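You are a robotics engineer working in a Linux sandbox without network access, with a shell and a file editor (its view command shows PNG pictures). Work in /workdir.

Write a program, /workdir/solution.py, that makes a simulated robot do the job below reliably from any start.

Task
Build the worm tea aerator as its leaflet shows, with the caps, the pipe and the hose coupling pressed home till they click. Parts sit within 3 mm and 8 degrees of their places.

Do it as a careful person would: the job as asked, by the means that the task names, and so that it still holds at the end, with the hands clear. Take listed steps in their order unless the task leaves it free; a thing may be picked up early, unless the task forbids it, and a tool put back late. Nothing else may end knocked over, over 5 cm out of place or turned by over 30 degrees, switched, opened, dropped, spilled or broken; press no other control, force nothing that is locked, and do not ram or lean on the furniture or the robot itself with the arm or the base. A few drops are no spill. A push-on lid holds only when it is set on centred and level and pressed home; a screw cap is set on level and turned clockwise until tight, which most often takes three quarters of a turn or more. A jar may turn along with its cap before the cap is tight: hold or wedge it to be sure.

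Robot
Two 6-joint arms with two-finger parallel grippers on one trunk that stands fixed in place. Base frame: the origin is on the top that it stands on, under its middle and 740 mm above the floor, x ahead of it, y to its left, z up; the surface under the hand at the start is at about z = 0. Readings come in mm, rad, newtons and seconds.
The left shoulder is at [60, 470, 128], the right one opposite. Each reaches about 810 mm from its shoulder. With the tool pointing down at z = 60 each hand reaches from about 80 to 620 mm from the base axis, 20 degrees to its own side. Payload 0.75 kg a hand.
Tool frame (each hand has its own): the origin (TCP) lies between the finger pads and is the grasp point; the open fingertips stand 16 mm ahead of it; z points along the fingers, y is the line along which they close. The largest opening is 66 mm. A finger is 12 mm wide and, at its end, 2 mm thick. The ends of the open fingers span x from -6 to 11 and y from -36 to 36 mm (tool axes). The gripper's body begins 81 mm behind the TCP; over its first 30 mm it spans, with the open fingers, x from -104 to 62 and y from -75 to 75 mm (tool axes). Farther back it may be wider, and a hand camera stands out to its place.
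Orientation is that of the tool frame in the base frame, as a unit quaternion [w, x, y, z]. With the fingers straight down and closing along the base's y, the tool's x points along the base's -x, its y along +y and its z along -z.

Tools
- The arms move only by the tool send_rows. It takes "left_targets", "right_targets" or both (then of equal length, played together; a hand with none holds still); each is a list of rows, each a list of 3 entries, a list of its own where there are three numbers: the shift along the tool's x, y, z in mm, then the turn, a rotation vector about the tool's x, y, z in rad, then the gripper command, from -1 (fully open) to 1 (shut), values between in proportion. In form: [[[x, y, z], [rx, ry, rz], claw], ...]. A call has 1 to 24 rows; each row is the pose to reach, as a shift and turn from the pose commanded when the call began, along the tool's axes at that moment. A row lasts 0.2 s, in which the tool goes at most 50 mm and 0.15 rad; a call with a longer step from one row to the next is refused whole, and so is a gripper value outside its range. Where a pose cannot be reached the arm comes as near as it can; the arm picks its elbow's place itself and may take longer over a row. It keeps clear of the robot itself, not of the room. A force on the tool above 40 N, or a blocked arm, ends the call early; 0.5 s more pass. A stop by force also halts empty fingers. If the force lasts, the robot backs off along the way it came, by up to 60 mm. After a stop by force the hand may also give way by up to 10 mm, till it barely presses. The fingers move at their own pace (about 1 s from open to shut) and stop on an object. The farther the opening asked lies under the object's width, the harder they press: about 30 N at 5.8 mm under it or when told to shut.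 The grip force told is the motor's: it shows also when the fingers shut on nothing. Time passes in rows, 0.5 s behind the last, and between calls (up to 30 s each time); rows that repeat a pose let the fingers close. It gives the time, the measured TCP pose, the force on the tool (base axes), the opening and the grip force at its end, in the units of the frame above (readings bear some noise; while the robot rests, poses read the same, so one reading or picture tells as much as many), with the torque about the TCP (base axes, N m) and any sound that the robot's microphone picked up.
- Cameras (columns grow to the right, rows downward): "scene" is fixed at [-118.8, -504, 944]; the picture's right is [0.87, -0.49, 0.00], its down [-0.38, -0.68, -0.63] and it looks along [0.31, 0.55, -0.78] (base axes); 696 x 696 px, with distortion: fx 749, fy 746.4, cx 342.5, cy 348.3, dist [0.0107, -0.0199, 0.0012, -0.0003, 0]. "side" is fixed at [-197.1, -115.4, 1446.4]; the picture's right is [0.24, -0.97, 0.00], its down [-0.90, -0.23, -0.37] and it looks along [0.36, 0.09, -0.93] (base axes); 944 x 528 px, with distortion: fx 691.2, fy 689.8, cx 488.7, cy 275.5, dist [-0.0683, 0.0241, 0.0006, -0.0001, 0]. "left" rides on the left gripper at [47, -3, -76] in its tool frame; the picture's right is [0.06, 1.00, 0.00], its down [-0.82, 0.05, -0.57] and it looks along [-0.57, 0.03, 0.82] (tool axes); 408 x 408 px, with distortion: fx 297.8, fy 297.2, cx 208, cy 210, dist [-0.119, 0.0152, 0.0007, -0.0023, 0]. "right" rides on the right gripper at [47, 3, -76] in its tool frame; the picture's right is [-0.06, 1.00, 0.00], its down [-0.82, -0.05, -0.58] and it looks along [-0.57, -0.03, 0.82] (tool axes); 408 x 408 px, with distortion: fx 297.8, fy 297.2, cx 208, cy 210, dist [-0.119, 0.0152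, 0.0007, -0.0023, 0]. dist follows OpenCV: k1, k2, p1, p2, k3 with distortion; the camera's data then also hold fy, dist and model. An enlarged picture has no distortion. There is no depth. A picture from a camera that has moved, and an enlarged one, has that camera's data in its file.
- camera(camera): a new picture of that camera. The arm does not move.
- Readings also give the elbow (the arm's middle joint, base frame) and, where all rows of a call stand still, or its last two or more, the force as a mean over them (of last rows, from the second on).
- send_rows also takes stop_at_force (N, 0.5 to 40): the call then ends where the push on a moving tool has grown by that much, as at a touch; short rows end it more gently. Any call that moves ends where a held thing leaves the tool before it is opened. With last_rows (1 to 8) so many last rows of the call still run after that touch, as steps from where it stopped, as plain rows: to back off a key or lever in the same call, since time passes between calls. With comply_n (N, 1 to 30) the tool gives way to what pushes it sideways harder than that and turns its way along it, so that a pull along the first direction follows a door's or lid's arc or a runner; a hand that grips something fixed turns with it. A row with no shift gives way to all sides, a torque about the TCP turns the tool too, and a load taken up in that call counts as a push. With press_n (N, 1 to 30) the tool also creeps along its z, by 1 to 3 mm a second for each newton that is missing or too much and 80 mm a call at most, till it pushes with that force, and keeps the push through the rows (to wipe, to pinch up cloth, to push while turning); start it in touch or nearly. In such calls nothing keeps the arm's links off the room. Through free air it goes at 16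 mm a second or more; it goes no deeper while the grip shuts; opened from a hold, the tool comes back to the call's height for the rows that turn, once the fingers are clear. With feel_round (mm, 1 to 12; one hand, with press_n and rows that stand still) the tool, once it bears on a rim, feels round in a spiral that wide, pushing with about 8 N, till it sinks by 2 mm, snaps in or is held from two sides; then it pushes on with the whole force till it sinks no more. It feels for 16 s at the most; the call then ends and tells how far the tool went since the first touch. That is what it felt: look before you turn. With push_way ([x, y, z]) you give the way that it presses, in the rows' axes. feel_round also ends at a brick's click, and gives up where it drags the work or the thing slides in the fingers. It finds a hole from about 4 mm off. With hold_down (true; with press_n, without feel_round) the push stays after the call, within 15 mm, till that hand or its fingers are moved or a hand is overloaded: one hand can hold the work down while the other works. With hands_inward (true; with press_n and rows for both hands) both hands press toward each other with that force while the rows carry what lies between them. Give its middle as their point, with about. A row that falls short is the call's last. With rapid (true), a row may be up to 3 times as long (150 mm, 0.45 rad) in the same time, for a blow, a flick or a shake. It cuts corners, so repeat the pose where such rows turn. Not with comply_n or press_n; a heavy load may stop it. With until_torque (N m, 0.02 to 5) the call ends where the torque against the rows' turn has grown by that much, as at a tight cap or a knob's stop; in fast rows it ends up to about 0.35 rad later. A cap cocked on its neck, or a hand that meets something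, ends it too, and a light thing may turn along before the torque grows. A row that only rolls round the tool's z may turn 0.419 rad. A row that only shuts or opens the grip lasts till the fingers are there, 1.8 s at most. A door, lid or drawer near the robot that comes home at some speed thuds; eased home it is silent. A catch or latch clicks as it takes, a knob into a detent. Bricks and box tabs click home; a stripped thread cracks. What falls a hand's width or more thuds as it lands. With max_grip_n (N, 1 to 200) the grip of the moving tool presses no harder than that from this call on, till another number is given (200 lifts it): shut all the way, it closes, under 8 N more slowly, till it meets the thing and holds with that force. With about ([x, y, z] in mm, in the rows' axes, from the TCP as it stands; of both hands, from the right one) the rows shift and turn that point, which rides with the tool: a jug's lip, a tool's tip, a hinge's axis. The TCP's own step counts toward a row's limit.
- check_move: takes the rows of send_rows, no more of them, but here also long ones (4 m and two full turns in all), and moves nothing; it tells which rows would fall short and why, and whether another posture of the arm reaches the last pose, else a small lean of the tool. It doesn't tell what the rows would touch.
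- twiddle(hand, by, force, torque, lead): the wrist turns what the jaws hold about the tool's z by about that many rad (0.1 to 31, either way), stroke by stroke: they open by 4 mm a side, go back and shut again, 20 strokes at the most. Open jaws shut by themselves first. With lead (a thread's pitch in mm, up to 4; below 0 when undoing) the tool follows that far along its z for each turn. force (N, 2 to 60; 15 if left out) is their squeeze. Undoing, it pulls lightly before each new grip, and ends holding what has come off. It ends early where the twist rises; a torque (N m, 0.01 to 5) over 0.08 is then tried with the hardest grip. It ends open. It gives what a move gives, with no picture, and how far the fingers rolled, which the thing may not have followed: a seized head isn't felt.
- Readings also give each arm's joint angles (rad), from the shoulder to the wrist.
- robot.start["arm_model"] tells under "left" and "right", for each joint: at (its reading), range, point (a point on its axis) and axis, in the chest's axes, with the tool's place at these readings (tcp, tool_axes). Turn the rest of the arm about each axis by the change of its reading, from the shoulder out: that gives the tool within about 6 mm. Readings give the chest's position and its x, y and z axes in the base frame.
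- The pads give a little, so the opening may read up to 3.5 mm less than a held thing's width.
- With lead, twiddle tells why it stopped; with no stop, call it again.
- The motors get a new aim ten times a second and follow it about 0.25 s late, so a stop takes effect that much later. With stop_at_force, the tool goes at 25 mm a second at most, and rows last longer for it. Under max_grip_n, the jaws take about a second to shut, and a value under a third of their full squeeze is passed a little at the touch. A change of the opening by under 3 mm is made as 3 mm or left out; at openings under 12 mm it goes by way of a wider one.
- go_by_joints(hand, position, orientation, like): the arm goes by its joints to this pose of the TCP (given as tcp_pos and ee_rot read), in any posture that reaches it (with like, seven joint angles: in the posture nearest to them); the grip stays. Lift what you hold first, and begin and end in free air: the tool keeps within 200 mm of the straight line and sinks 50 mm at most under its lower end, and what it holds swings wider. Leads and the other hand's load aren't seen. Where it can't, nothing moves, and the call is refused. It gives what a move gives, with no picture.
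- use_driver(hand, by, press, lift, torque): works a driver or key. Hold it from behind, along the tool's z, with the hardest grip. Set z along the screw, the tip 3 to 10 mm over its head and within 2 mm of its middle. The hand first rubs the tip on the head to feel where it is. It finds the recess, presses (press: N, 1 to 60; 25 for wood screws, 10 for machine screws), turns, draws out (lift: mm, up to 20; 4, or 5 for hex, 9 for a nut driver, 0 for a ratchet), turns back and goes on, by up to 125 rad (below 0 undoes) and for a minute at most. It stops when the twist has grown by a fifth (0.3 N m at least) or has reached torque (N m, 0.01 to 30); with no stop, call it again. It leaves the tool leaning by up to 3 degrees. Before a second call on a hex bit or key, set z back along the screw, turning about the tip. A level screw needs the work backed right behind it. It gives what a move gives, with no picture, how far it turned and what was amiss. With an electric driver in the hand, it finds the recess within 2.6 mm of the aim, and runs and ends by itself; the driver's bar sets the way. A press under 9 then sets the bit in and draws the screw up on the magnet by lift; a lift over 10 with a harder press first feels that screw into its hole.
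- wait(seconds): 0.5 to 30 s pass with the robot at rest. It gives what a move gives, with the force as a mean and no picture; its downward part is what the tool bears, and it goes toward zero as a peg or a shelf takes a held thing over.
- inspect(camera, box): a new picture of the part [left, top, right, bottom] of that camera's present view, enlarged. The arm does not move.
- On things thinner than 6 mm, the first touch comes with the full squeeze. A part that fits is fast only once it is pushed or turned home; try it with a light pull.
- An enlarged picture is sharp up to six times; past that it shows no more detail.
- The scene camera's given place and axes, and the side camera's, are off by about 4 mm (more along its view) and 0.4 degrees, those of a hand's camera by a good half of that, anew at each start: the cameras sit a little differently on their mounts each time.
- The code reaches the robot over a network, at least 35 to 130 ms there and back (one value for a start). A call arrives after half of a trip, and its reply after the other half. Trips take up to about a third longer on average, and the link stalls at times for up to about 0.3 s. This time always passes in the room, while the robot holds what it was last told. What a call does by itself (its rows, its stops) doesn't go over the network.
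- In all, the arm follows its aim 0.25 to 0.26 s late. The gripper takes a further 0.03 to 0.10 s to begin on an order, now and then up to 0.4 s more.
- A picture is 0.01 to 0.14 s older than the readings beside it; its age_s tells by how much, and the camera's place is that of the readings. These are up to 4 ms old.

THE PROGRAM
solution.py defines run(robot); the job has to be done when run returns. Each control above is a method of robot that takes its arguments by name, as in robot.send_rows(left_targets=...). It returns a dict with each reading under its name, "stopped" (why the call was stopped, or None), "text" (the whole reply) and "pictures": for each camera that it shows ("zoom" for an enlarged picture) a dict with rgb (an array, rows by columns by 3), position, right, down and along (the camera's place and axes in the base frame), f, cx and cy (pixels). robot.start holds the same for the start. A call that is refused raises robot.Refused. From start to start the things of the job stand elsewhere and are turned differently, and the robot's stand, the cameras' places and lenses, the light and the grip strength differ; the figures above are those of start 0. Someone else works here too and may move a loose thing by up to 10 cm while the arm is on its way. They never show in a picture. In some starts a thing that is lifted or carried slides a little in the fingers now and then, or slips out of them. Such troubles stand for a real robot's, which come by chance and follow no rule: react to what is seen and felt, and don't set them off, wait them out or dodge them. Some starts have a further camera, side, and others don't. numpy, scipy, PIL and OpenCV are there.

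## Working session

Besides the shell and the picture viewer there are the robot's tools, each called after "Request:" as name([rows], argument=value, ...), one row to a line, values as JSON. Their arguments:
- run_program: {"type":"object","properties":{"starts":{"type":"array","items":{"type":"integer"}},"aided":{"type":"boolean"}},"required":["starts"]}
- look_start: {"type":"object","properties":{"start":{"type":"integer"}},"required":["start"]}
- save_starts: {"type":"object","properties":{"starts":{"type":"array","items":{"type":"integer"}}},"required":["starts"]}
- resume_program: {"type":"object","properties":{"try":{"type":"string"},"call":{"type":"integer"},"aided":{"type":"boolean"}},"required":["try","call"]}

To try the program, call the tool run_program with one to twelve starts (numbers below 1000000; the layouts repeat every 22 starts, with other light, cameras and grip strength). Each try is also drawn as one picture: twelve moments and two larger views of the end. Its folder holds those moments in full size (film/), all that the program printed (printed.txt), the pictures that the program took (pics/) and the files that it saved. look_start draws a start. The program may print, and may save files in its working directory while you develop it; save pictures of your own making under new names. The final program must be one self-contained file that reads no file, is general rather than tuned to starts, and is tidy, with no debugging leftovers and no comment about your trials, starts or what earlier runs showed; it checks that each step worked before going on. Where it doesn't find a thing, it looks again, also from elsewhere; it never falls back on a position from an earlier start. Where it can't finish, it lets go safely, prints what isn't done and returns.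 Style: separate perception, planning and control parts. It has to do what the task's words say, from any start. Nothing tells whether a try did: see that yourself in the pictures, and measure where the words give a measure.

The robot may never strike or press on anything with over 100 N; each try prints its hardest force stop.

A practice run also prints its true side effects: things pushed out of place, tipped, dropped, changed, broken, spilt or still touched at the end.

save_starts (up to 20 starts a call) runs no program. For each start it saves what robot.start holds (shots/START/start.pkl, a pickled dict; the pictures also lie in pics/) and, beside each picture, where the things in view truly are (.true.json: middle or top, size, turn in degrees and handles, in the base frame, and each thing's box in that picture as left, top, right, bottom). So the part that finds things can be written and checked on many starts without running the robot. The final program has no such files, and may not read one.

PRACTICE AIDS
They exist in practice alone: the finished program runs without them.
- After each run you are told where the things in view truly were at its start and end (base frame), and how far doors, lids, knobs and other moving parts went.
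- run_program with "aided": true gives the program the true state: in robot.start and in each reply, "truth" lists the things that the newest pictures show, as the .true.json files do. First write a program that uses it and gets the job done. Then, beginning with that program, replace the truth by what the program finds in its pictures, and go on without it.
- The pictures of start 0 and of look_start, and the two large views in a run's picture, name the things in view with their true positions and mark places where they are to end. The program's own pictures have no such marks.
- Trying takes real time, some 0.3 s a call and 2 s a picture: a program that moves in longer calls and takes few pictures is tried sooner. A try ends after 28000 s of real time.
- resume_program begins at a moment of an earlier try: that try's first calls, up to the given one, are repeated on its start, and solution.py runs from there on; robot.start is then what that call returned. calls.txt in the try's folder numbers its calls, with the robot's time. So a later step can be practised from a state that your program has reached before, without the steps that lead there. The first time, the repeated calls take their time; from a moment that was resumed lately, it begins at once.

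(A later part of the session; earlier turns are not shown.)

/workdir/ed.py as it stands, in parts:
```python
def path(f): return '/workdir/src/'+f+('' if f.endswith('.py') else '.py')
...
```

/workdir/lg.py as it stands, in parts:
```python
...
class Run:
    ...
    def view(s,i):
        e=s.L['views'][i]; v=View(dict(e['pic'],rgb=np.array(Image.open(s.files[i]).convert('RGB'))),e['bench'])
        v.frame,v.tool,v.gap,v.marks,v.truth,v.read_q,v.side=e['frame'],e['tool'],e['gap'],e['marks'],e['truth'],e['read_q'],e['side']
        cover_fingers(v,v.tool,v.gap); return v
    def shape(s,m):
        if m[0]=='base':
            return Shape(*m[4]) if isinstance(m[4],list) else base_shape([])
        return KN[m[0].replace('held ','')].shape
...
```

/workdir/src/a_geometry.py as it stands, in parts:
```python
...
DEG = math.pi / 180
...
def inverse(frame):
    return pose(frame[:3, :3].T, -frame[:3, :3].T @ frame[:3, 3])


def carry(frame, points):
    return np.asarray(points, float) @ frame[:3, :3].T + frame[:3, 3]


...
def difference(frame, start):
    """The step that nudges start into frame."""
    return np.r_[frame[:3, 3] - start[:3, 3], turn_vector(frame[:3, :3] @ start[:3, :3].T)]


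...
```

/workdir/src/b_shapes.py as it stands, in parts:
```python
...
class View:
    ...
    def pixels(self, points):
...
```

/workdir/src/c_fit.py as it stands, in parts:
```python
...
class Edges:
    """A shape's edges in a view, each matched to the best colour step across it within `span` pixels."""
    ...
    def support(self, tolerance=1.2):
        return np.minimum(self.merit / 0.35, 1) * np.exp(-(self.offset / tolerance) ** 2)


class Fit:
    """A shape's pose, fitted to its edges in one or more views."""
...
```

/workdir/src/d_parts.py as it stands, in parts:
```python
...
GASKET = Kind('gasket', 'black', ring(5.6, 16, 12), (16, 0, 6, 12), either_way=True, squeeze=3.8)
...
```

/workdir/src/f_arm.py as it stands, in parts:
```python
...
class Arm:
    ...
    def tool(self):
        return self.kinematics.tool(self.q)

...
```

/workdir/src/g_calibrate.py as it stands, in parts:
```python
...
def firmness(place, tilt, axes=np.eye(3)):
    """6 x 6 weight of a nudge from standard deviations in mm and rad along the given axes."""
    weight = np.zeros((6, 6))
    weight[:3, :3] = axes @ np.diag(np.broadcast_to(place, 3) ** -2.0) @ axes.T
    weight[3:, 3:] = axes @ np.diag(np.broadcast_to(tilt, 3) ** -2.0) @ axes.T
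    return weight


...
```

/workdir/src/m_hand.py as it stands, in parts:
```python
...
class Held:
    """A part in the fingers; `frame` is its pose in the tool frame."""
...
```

View /workdir/tmp/m.png

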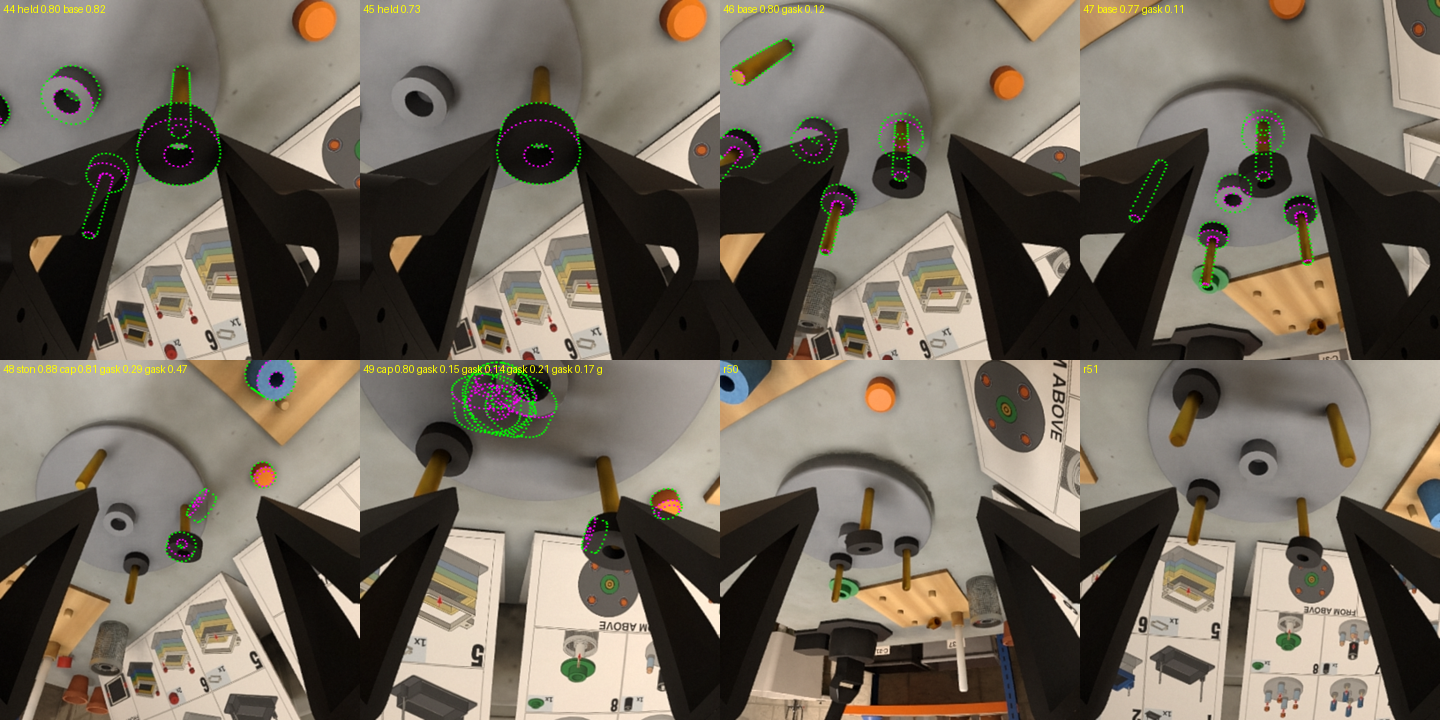

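```bash
cd /workdir && python3 st.py 016 | grep -vE "^016|^miss|^check|^held2"; for s in 23 26 27 28 29 31 33 34 0 2; do echo -n "$s: "; grep " sunk" runs/016_start$s/trace.txt | head -12 | sed 's/.*sunk \[//; s/\].*//' | awk '{printf "%.1f/%.1f ",sqrt($1*$1+$2*$2),$3}'; echo; done
cat > tmp/l1.py <<'E'
import sys; sys.path.insert(0,'/workdir')
from lg import *
R=Run(sys.argv[1]); t0,t1=float(sys.argv[2]),float(sys.argv[3])
for m in R.L['moves']:
    if t0<=m['t']<=t1: print('%.1f'%m['t'],'F' if m['free'] else '-','move',(m['goal']-m['start'])/DEG,'go',m['going'].round(0).astype(int),'lack',(m['goal']-m['q'])/DEG,'trim',(np.where(m['going']>0,m['trim'][0],m['trim'][1])/DEG)[[1,2,4]])
E
python3 tmp/l1.py 016_start27 230 250;  python3 tmp/l1.py 016_start27 140 162
```

```text
down basket 7 mean [0.02 0.19 0.61] sd [0.38 0.51 1.16] 
down cap 36 mean [ 0.07 -0.06  0.28] sd [0.41 0.44 0.66] 
down collar 7 mean [ 0.12 -0.05  1.83] sd [0.38 0.46 1.43] 
down coupling 7 mean [-0.04 -0.04 -0.95] sd [0.16 0.24 0.84] 
down gasket 39 mean [ 0.26 -0.29  1.93] sd [0.47 0.53 1.72] 
down lid 7 mean [0.01 0.06 1.48] sd [0.29 0.47 1.54] 
down pipe 8 mean [ 0.11 -0.07 -0.4 ] sd [0.28 0.66 1.41] 
down stone 36 mean [ 0.01 -0.04  1.33] sd [0.31 0.42 0.73] 
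first ok basket 7 mean [1.] sd [0.] 
first ok cap 36 mean [0.97] sd [0.16] 
first ok collar 7 mean [1.] sd [0.] 
first ok coupling 7 mean [0.29] sd [0.45] 
first ok gasket 40 mean [0.88] sd [0.33] 
first ok lid 7 mean [1.] sd [0.] 
first ok pipe 8 mean [1.] sd [0.] 
first ok stone 36 mean [0.94] sd [0.23] 
held1 basket 7 mean [ 0.58 -0.09  0.04  0.09  0.01  0.12 -0.01] sd [0.05 0.33 0.39 0.58 0.19 0.65 0.15] min 0.53
held1 cap 39 mean [ 0.86 -0.1   0.04 -0.09 -0.04  0.26  0.02] sd [0.05 0.44 0.25 0.46 0.13 0.4  0.06] min 0.78
held1 collar 7 mean [ 0.94  0.45  0.08 -0.18  0.09  0.19 -0.05] sd [0.02 1.46 0.41 0.41 0.16 0.18 0.09] min 0.90
held1 coupling 8 mean [ 0.74 -0.05  0.2  -0.72  0.09 -1.13 -0.16] sd [0.03 1.72 0.41 0.62 0.22 2.29 0.27] min 0.68
held1 gasket 40 mean [ 0.76 -0.68  0.09  1.53 -0.03 -0.95  0.03] sd [0.05 0.51 0.17 0.82 0.24 1.1  0.24] min 0.61
held1 lid 7 mean [ 0.88  0.35  0.12  0.37 -0.08 -0.52  0.02] sd [0.03 1.13 0.43 0.74 0.23 1.04 0.1 ] min 0.83
held1 pipe 8 mean [ 0.78 -1.31 -0.16  0.49  0.01  0.44 -0.02] sd [0.05 0.36 0.43 0.9  0.27 0.39 0.08] min 0.69
held1 stone 37 mean [ 0.9   0.14  0.1   0.03  0.01  0.23 -0.02] sd [0.05 0.47 0.1  0.45 0.16 0.26 0.1 ] min 0.74
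sunk basket 7 mean [ 0.26  0.2  -8.31] sd [0.62 0.32 0.79] 
sunk cap 36 mean [ 0.    0.   -7.38] sd [0.32 0.45 1.16] 
sunk collar 7 mean [ 0.09  0.02 -7.64] sd [0.46 0.36 0.85] 
sunk coupling 7 mean [ 0.65  0.62 -3.8 ] sd [0.3  0.4  1.09] 
sunk gasket 50 mean [ 0.43 -0.75 -6.26] sd [0.45 0.7  1.7 ] 
sunk lid 7 mean [ 0.13  0.1  -6.66] sd [0.3  0.42 1.  ] 
sunk pipe 8 mean [ 0.36 -0.   -7.34] sd [0.27 0.46 0.89] 
sunk stone 40 mean [ 0.16 -0.22 -7.31] sd [0.57 0.69 1.88] 
23: 0.5/-5.8 1.4/-5.7 0.5/-6.6 1.2/-5.9 0.7/-7.0 0.4/-6.5 0.9/-8.3 1.3/-6.8 0.3/-6.7 1.0/-8.2 0.8/-8.6 0.3/-8.6 
26: 1.2/-4.3 2.0/-3.8 2.3/-8.2 0.4/-8.0 0.6/-8.4 0.8/-8.1 1.4/-7.0 0.7/-7.1 0.8/-6.4 0.2/-8.7 0.3/-8.0 0.4/-6.8 
27: 1.4/-5.1 0.3/-3.9 1.0/-5.3 2.9/-4.6 1.2/-5.3 
28: 1.1/-8.0 0.3/-7.5 0.5/-8.3 0.8/-5.7 0.3/-7.9 0.3/-7.4 0.2/-7.9 0.2/-6.5 0.3/-7.9 0.5/-6.8 0.4/-7.9 0.3/-7.7 
29: 0.5/-8.7 1.4/-7.1 0.1/-4.3 1.0/-3.9 1.4/-3.6 0.7/-5.9 0.7/-8.0 1.3/-2.4 0.7/-7.2 0.4/-6.8 0.4/-7.8 0.7/-8.2 
31: 0.8/-7.3 0.8/-2.8 1.9/-3.8 2.8/-5.2 0.7/-3.2 0.9/-3.9 1.8/-10.7 1.0/-7.8 0.9/-8.3 0.2/-5.8 0.6/-10.0 0.6/-8.1 
33: 0.9/-6.5 0.4/-7.8 1.3/-7.5 1.0/-7.2 2.6/-1.0 1.0/-2.3 2.7/-4.5 1.9/-8.8 1.1/-7.5 0.6/-7.1 0.6/-9.3 0.6/-7.5 
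34: 0.4/-6.6 1.1/-6.8 0.7/-6.6 1.5/-6.3 0.4/-8.5 0.5/-9.4 0.4/-8.9 0.1/-9.7 0.6/-8.5 0.5/-6.3 0.3/-7.1 0.5/-7.2 
0: 0.3/-5.6 1.2/-7.0 1.5/-5.8 0.5/-7.0 0.8/-8.6 0.2/-6.8 0.2/-8.5 0.4/-8.3 0.5/-7.3 0.3/-7.5 0.4/-8.1 0.6/-8.7 
2: 0.4/-8.5 1.6/-5.3 1.4/-6.3 0.6/-7.9 0.5/-7.5 0.8/-7.7 1.1/-7.3 0.2/-8.5 1.3/-8.1 0.4/-8.4 0.2/-7.3 0.7/-2.6 
230.2 F move [-0.18  4.25  1.58 -0.1  -5.95  0.03] go [-1  1  1 -1 -1  1] lack [-0.14  0.23 -0.   -0.02 -0.38 -0.15] trim [ 0.   -0.13  0.06]
232.4 - move [-0.14  2.48  0.59 -0.02 -3.22 -0.16] go [-1  1  1 -1 -1 -1] lack [-0.07  0.04  0.12  0.09 -0.21 -0.37] trim [ 0.09 -0.13 -0.1 ]
235.8 - move [-0.14 -4.93 -2.88  0.09  7.76 -0.32] go [-1 -1 -1  1  1 -1] lack [ 0.26  0.03  0.39 -0.43 -0.34  0.79] trim [ 0.08  0.05 -0.04]
240.0 F move [-29.81  37.99 -70.68  -0.46  32.83   0.9 ] go [-1  1 -1 -1  1  1] lack [ 0.24 -0.28  0.12 -0.03  0.08 -0.18] trim [ 0.05  0.03 -0.02]
241.9 F move [ 0.3   0.24  1.53 -0.12 -1.23  0.31] go [ 1  1  1 -1 -1  1] lack [-0.02  0.22 -0.79  0.07  0.64 -0.13] trim [-0.06 -0.06 -0.05]
243.7 F move [-0.05  0.46 -0.26  0.14  0.07 -0.06] go [-1  1 -1  1  1 -1] lack [-0.   -0.12  0.35 -0.12 -0.23 -0.07] trim [0.02 0.08 0.01]
246.0 - move [-0.    0.12  2.04 -0.12 -2.15 -0.07] go [ 0  1  1 -1 -1 -1] lack [-0.07 -0.25  1.05  0.18 -0.38  0.21] trim [-0.03 -0.26  0.15]
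140.8 - move [-0.03 -2.65 -2.75  0.26  4.95 -2.21] go [-1 -1 -1  1  1 -1] lack [-0.03 -0.31  0.86 -0.07 -0.16  0.07] trim [ 0.02 -0.09 -0.14]
148.2 F move [ -33.5     1.55  -18.06   26.65  -27.75 -121.51] go [-1 -1  1  1 -1 -1] lack [ 0.31  0.28 -0.43 -0.35  0.3   0.68] trim [0.01 0.01 0.15]
150.3 F move [ 0.17  1.19  0.3  -0.04  0.09  0.2 ] go [ 1  1  1 -1  1  1] lack [ 0.18  0.41 -0.05 -0.13 -0.47  0.2 ] trim [-0.06 -0.16 -0.07]
151.9 F move [ 0.18  0.41 -0.05 -0.13 -0.47  0.2 ] go [ 1  1 -1 -1 -1  1] lack [ 0.05  0.09  0.19  0.05 -0.34  0.01] trim [ 0.11 -0.04  0.27]
154.3 F move [-0.03  1.33 -1.62  0.28  1.55 -0.04] go [-1  1 -1  1  1 -1] lack [-0.05  0.09 -0.26  0.33  0.22 -0.13] trim [ 0.14  0.03 -0.26]
156.5 - move [-0.05  0.31  1.44  0.34 -1.7  -0.15] go [-1  1  1  1 -1 -1] lack [-0.01  0.08  0.28 -0.08  0.05  0.17] trim [ 0.18 -0.18  0.13]
159.2 - move [ 0.09  2.4   5.86 -0.37 -7.84  0.11] go [ 1  1  1 -1 -1  1] lack [-0.06  0.22 -0.22  0.14  0.41 -0.12] trim [ 0.18 -0.18  0.13]
161.2 - move [-0.06  0.66  0.4   0.14 -0.64 -0.12] go [-1  1  1  1 -1 -1] lack [ 0.01  0.12  0.17 -0.19 -0.07  0.51] trim [ 0.18 -0.18  0.13]
```

```bash
cd /workdir && cat > tmp/g1.py <<'E'
import sys; sys.path.insert(0,'/workdir')
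from lg import *
out=[]
for run,i in (('016_start27',44),('016_start31',None),('016_start29',None),('016_start28',None)):
    R=Run(run)
    if i is None: i=[i for i,e in enumerate(R.L['views']) if any(m[0]=='held gasket' for m in e['marks'])][4]
    v=R.view(i); fr=[m for m in v.marks if m[0]=='held gasket'][0][1]
    c=v.pixels(fr[:3,3]).astype(int); s=66; up=5
    im=cv2.resize(np.clip((v.rgb/255.)**.45*330,0,255).astype(np.uint8),None,fx=up,fy=up,interpolation=cv2.INTER_CUBIC)
    E=Edges(v,GASKET.shape,fr,2.5)
    for p,f,sp in zip(v.pixels(carry(fr,E.points)),E.found,E.support()):
        cv2.circle(im,tuple(((p+.5)*up).astype(int).tolist()),2,(int(255*(1-sp)),int(255*sp),0),-1)
    out.append(im[(c[1]-s)*up:(c[1]+s)*up,(c[0]-s)*up:(c[0]+s)*up])
cv2.imwrite('tmp/m.png',np.concatenate([np.concatenate(out[:2],1),np.concatenate(out[2:],1)])[...,::-1])
E
python3 tmp/g1.py
```

```text
(no output)
```

View /workdir/tmp/m.png

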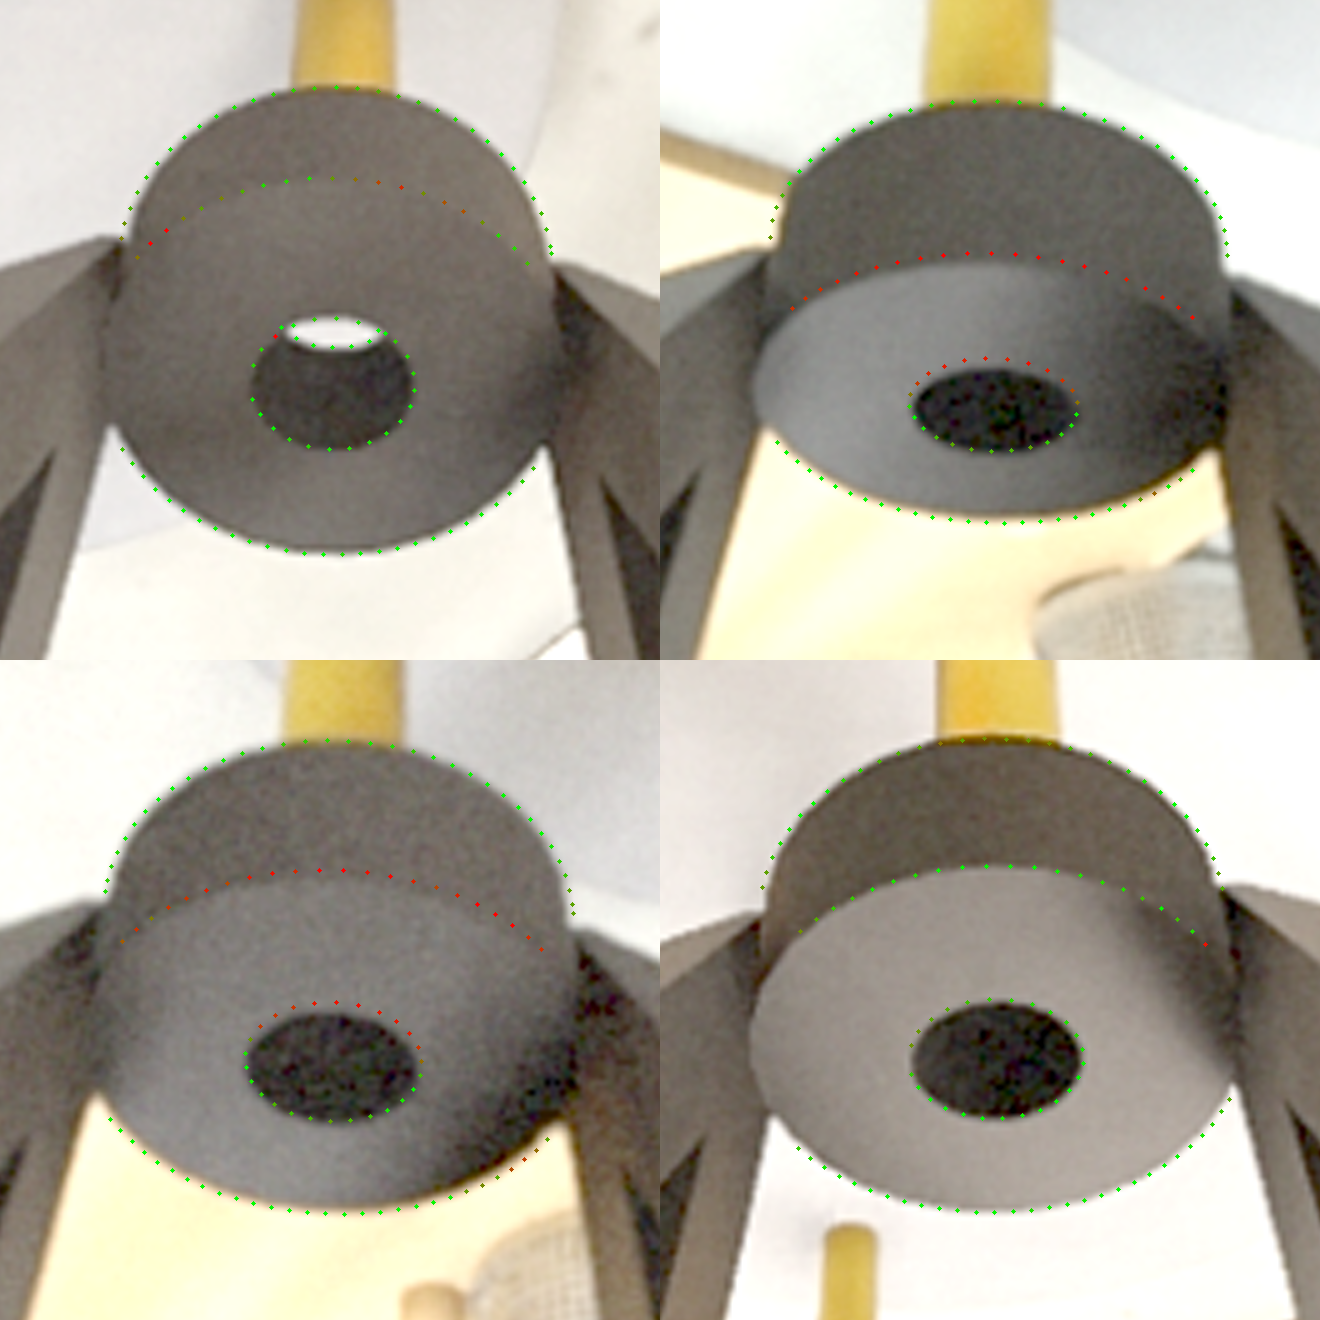

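```bash
cd /workdir && cat > tmp/g2.py <<'E'
import sys; sys.path.insert(0,'/workdir')
from lg import *
from scipy.optimize import minimize
class Sq:
    def __init__(s,shape,k): s.shape,s.k,s.paints=shape,np.array(k),shape.paints
    def edges(s,eye,sp):
        p,t,n,o,i=s.shape.edges(eye/s.k,sp); return p*s.k,t,n,o,i
res=[]
for run in ('016_start27','016_start31','016_start29','016_start28','016_start33','016_start26','016_start0','016_start34'):
    R=Run(run); prev=False
    for i,e in enumerate(R.L['views']):
        h=[m for m in e['marks'] if m[0]=='held gasket']
        if h and not prev:
            v=R.view(i); fr=v.tool@Held(GASKET,inverse(v.tool)@h[0][1]).frame; axes=v.tool[:3,:3]
            def fit(k): return Fit([v],Sq(GASKET.shape,[k[0],k[1],1]),fr,(4,2.5,2),(fr,firmness([3,.5,3],[.02,.08,.02],axes)))
            def cost(k):
                f=fit(k); m=f.matches[0]; return -(np.minimum(m.merit/.35,1)*np.exp(-(m.offset/.7)**2)).mean()
            G=[(cost((a,b)),a,b) for a in (.98,1,1.02,1.04,1.06) for b in (.92,.94,.96,.98,1)]
            c,a,b=min(G); f=fit((a,b)); d=difference(inverse(v.tool)@f.frame,inverse(v.tool)@fr)
            print(run,i,'gap %.1f'%v.gap,'sx',a,'sy',b,'%.2f (%.2f)'%(-c,-cost((1,1))),'shift along %.2f pitch %.1f'%(d[:3]@[-.57,0,.82],d[4]/DEG))
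        prev=bool(h)
E
python3 tmp/g2.py
```

```text
016_start27 30 gap 29.9 sx 1.02 sy 0.96 0.96 (0.61) shift along -1.57 pitch 1.7
016_start27 36 gap 29.6 sx 1.04 sy 0.98 0.93 (0.69) shift along 0.55 pitch 1.7
016_start27 43 gap 29.9 sx 1.06 sy 1 0.90 (0.67) shift along 2.60 pitch 2.1
016_start27 55 gap 29.9 sx 1.04 sy 0.98 0.74 (0.62) shift along -0.15 pitch 1.9
016_start31 26 gap 29.6 sx 1.04 sy 0.96 0.93 (0.61) shift along -1.46 pitch 2.0
016_start31 32 gap 29.6 sx 1.02 sy 0.96 0.91 (0.58) shift along -1.38 pitch 1.7
016_start31 41 gap 29.3 sx 0.98 sy 0.94 0.88 (0.58) shift along -3.86 pitch 2.7
016_start31 49 gap 29.6 sx 1.06 sy 1 0.83 (0.58) shift along 2.61 pitch 2.0
016_start29 29 gap 29.9 sx 1.02 sy 0.98 0.92 (0.74) shift along -0.61 pitch 1.1
016_start29 35 gap 29.9 sx 1.04 sy 0.98 0.89 (0.53) shift along 0.22 pitch 2.1
016_start29 41 gap 29.9 sx 1.04 sy 1 0.79 (0.69) shift along 1.48 pitch 1.5
016_start29 50 gap 29.6 sx 1.02 sy 0.98 0.76 (0.65) shift along 0.13 pitch 1.2
016_start28 30 gap 29.6 sx 1 sy 0.96 0.95 (0.64) shift along -1.75 pitch 0.9
016_start28 36 gap 29.6 sx 1 sy 0.96 0.94 (0.66) shift along -1.49 pitch 0.7
016_start28 42 gap 29.6 sx 1.02 sy 0.96 0.92 (0.63) shift along -0.43 pitch 1.0
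016_start28 64 gap 29.6 sx 1.04 sy 0.98 0.92 (0.61) shift along 0.50 pitch 1.8
016_start33 28 gap 29.5 sx 1.04 sy 1 0.86 (0.68) shift along 2.07 pitch 0.9
016_start33 34 gap 29.5 sx 1.06 sy 0.98 0.85 (0.55) shift along 1.28 pitch 1.5
016_start33 42 gap 29.8 sx 1.06 sy 0.98 0.86 (0.55) shift along 0.09 pitch 4.9
016_start33 55 gap 30.0 sx 1.06 sy 1 0.83 (0.57) shift along 2.47 pitch 1.8
016_start26 30 gap 30.1 sx 1.02 sy 0.96 0.94 (0.60) shift along -1.43 pitch 1.9
016_start26 38 gap 29.8 sx 1.06 sy 1 0.89 (0.66) shift along 2.72 pitch 1.7
016_start26 44 gap 29.8 sx 1.06 sy 1 0.85 (0.63) shift along 2.64 pitch 1.8
016_start26 50 gap 29.8 sx 1 sy 0.96 0.80 (0.58) shift along -1.24 pitch 0.5
016_start0 28 gap 29.7 sx 1.04 sy 1 0.76 (0.57) shift along 1.70 pitch 1.8
016_start0 34 gap 29.8 sx 1.04 sy 1 0.77 (0.66) shift along 1.84 pitch 1.4
016_start0 40 gap 30.0 sx 1.06 sy 1 0.76 (0.55) shift along 2.49 pitch 2.3
016_start0 46 gap 30.0 sx 1.06 sy 1 0.78 (0.63) shift along 2.51 pitch 2.3
016_start34 28 gap 29.7 sx 1.04 sy 1 0.90 (0.74) shift along 1.83 pitch 1.0
016_start34 34 gap 29.9 sx 1.04 sy 0.98 0.89 (0.63) shift along 0.40 pitch 1.3
016_start34 40 gap 29.7 sx 1.04 sy 0.98 0.83 (0.61) shift along -0.19 pitch 3.8
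016_start34 46 gap 29.7 sx 1.04 sy 0.98 0.83 (0.63) shift along 1.10 pitch 1.6
```

```bash
cd /workdir && python3 st.py 016 | grep -E "^check"; for s in 31 35; do grep -m1 "   pipe " runs/016_start$s/trace.txt | cut -c1-120; grep -A12 -m1 "take pipe" runs/016_start$s/trace.txt | cut -c1-150; grep "   pipe " runs/016_start$s/trace.txt | awk '{print $5"/"$6}' | sort -rn | head -12 | tr '\n' ' '; echo; done
```

```text
check basket 7 mean [ 0.73 -0.2 ] sd [0.05 0.37] min 0.62
check cap 37 mean [0.8  0.49] sd [0.03 0.44] min 0.74
check collar 7 mean [ 0.81 -0.12] sd [0.04 0.31] min 0.76
check coupling 7 mean [0.77 0.54] sd [0.04 0.54] min 0.68
check gasket 41 mean [0.85 1.04] sd [0.17 2.84] min 0.11
check lid 7 mean [ 0.84 -0.13] sd [0.03 0.45] min 0.79
check pipe 27 mean [0.75 1.87] sd [0.03 1.12] min 0.71
check stone 36 mean [0.84 0.62] sd [0.02 0.63] min 0.78
1013.9 c508 v142 take pipe [ 23.56 579.65  10.17] [-1.   -0.01  0.  ] NO PLAN staging
1028.2 c512 v143    follow 0.44 0.44 109 [ 1.58 -0.57  0.46]
1041.8 c516 v144    follow 0.31 0.32 110 [ 0.15 -1.91 -0.2 ]
1041.8 c516 v144 TROUBLE Missing the pipe is not where it was
1055.0 c520 v145    searched []
1069.4 c524 v146    searched []
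1084.9 c528 v147    searched []
1095.0 c531 v148    searched []
1099.5 c533 v149    searched []
1103.0 c535 v150    searched []
1105.5 c537 v151    searched []
1115.2 c540 v152    searched []
1119.1 c542 v153    searched []

  99.5 c62 v25    pipe 0.30 121 [-1.64  0.04 -0.02 -0.12  0.08  0.  ]
  99.5 c62 v25 take pipe [ 419.94 -383.03   91.48] [0. 0. 1.] right lean 20.00 cost 0.95 
 116.1 c64 v26    follow 0.40 0.42 90 [1.89 2.52 0.54]
 122.3 c66 v27    follow 0.47 0.48 89 [ 2.67  0.08 -0.07]
 129.2 c68 v28    follow 0.28 0.28 119 [-0.86 -0.79  0.87]
 129.2 c68 v28 TROUBLE Trouble the pipe has moved
 129.2 c68 v28 take pipe [ 422.6  -382.95   91.42] [0.   0.01 1.  ] right lean 20.00 cost 1.08 
 132.2 c70 v29    follow 0.28 0.29 91 [ 1.73 -0.06  0.43]
 137.4 c72 v30    follow 0.44 0.43 93 [-2.29  0.15  0.37]
 137.4 c72 v30 TROUBLE Missing the pipe is not where it was
 143.7 c74 v31    pipe 0.33 103 [ 0.08  1.29  0.04 -1.02 -0.16 -0.  ]
 143.7 c74 v31    searched []
 149.6 c76 v32    pipe 0.48 102 [-0.49 -0.4  -0.04 -0.24 -1.57 -0.  ]
 149.6 c76 v32    searched []
0.50/93 0.50/13 0.48/102 0.46/9 0.45/78 0.42/5 0.38/35 0.35/32 0.34/111 0.33/103 0.31/35 0.30/60 
```

```bash
cd /workdir && wc -l src/*.py && cat tmp/dev.json
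```

```text
   185 src/a_geometry.py
   212 src/b_shapes.py
   168 src/c_fit.py
    90 src/d_parts.py
    57 src/devtrace.py
   101 src/e_gripper.py
   300 src/f_arm.py
    98 src/g_calibrate.py
    75 src/h_route.py
   161 src/i_furniture.py
   145 src/j_spot.py
   267 src/k_scene.py
   308 src/l_grasp.py
   311 src/m_hand.py
   289 src/n_job.py
  2767 total
{"14":{"steps":[3,4,5,6,7],"faults":[["weak","pipe",0],["drop","collar",0,0.5],["drop","lid",0,0.4],["weak","coupling",0]]},
 "2":{"steps":[0,1,2],"faults":[["base","gasket",1,[-50,40,0,0,0,0.3]],["drop","gasket",2,0.95],["drop","stone",0,0.5],["base","stone",2,[30,-60,0,0,0,-0.2]],["weak","cap",1],["drop","cap",2,0.6]]},
 "35":{"steps":[3,4,5,6,7],"faults":[["drop","pipe",0,0.4],["drop","basket",0,0.4]]}}
```

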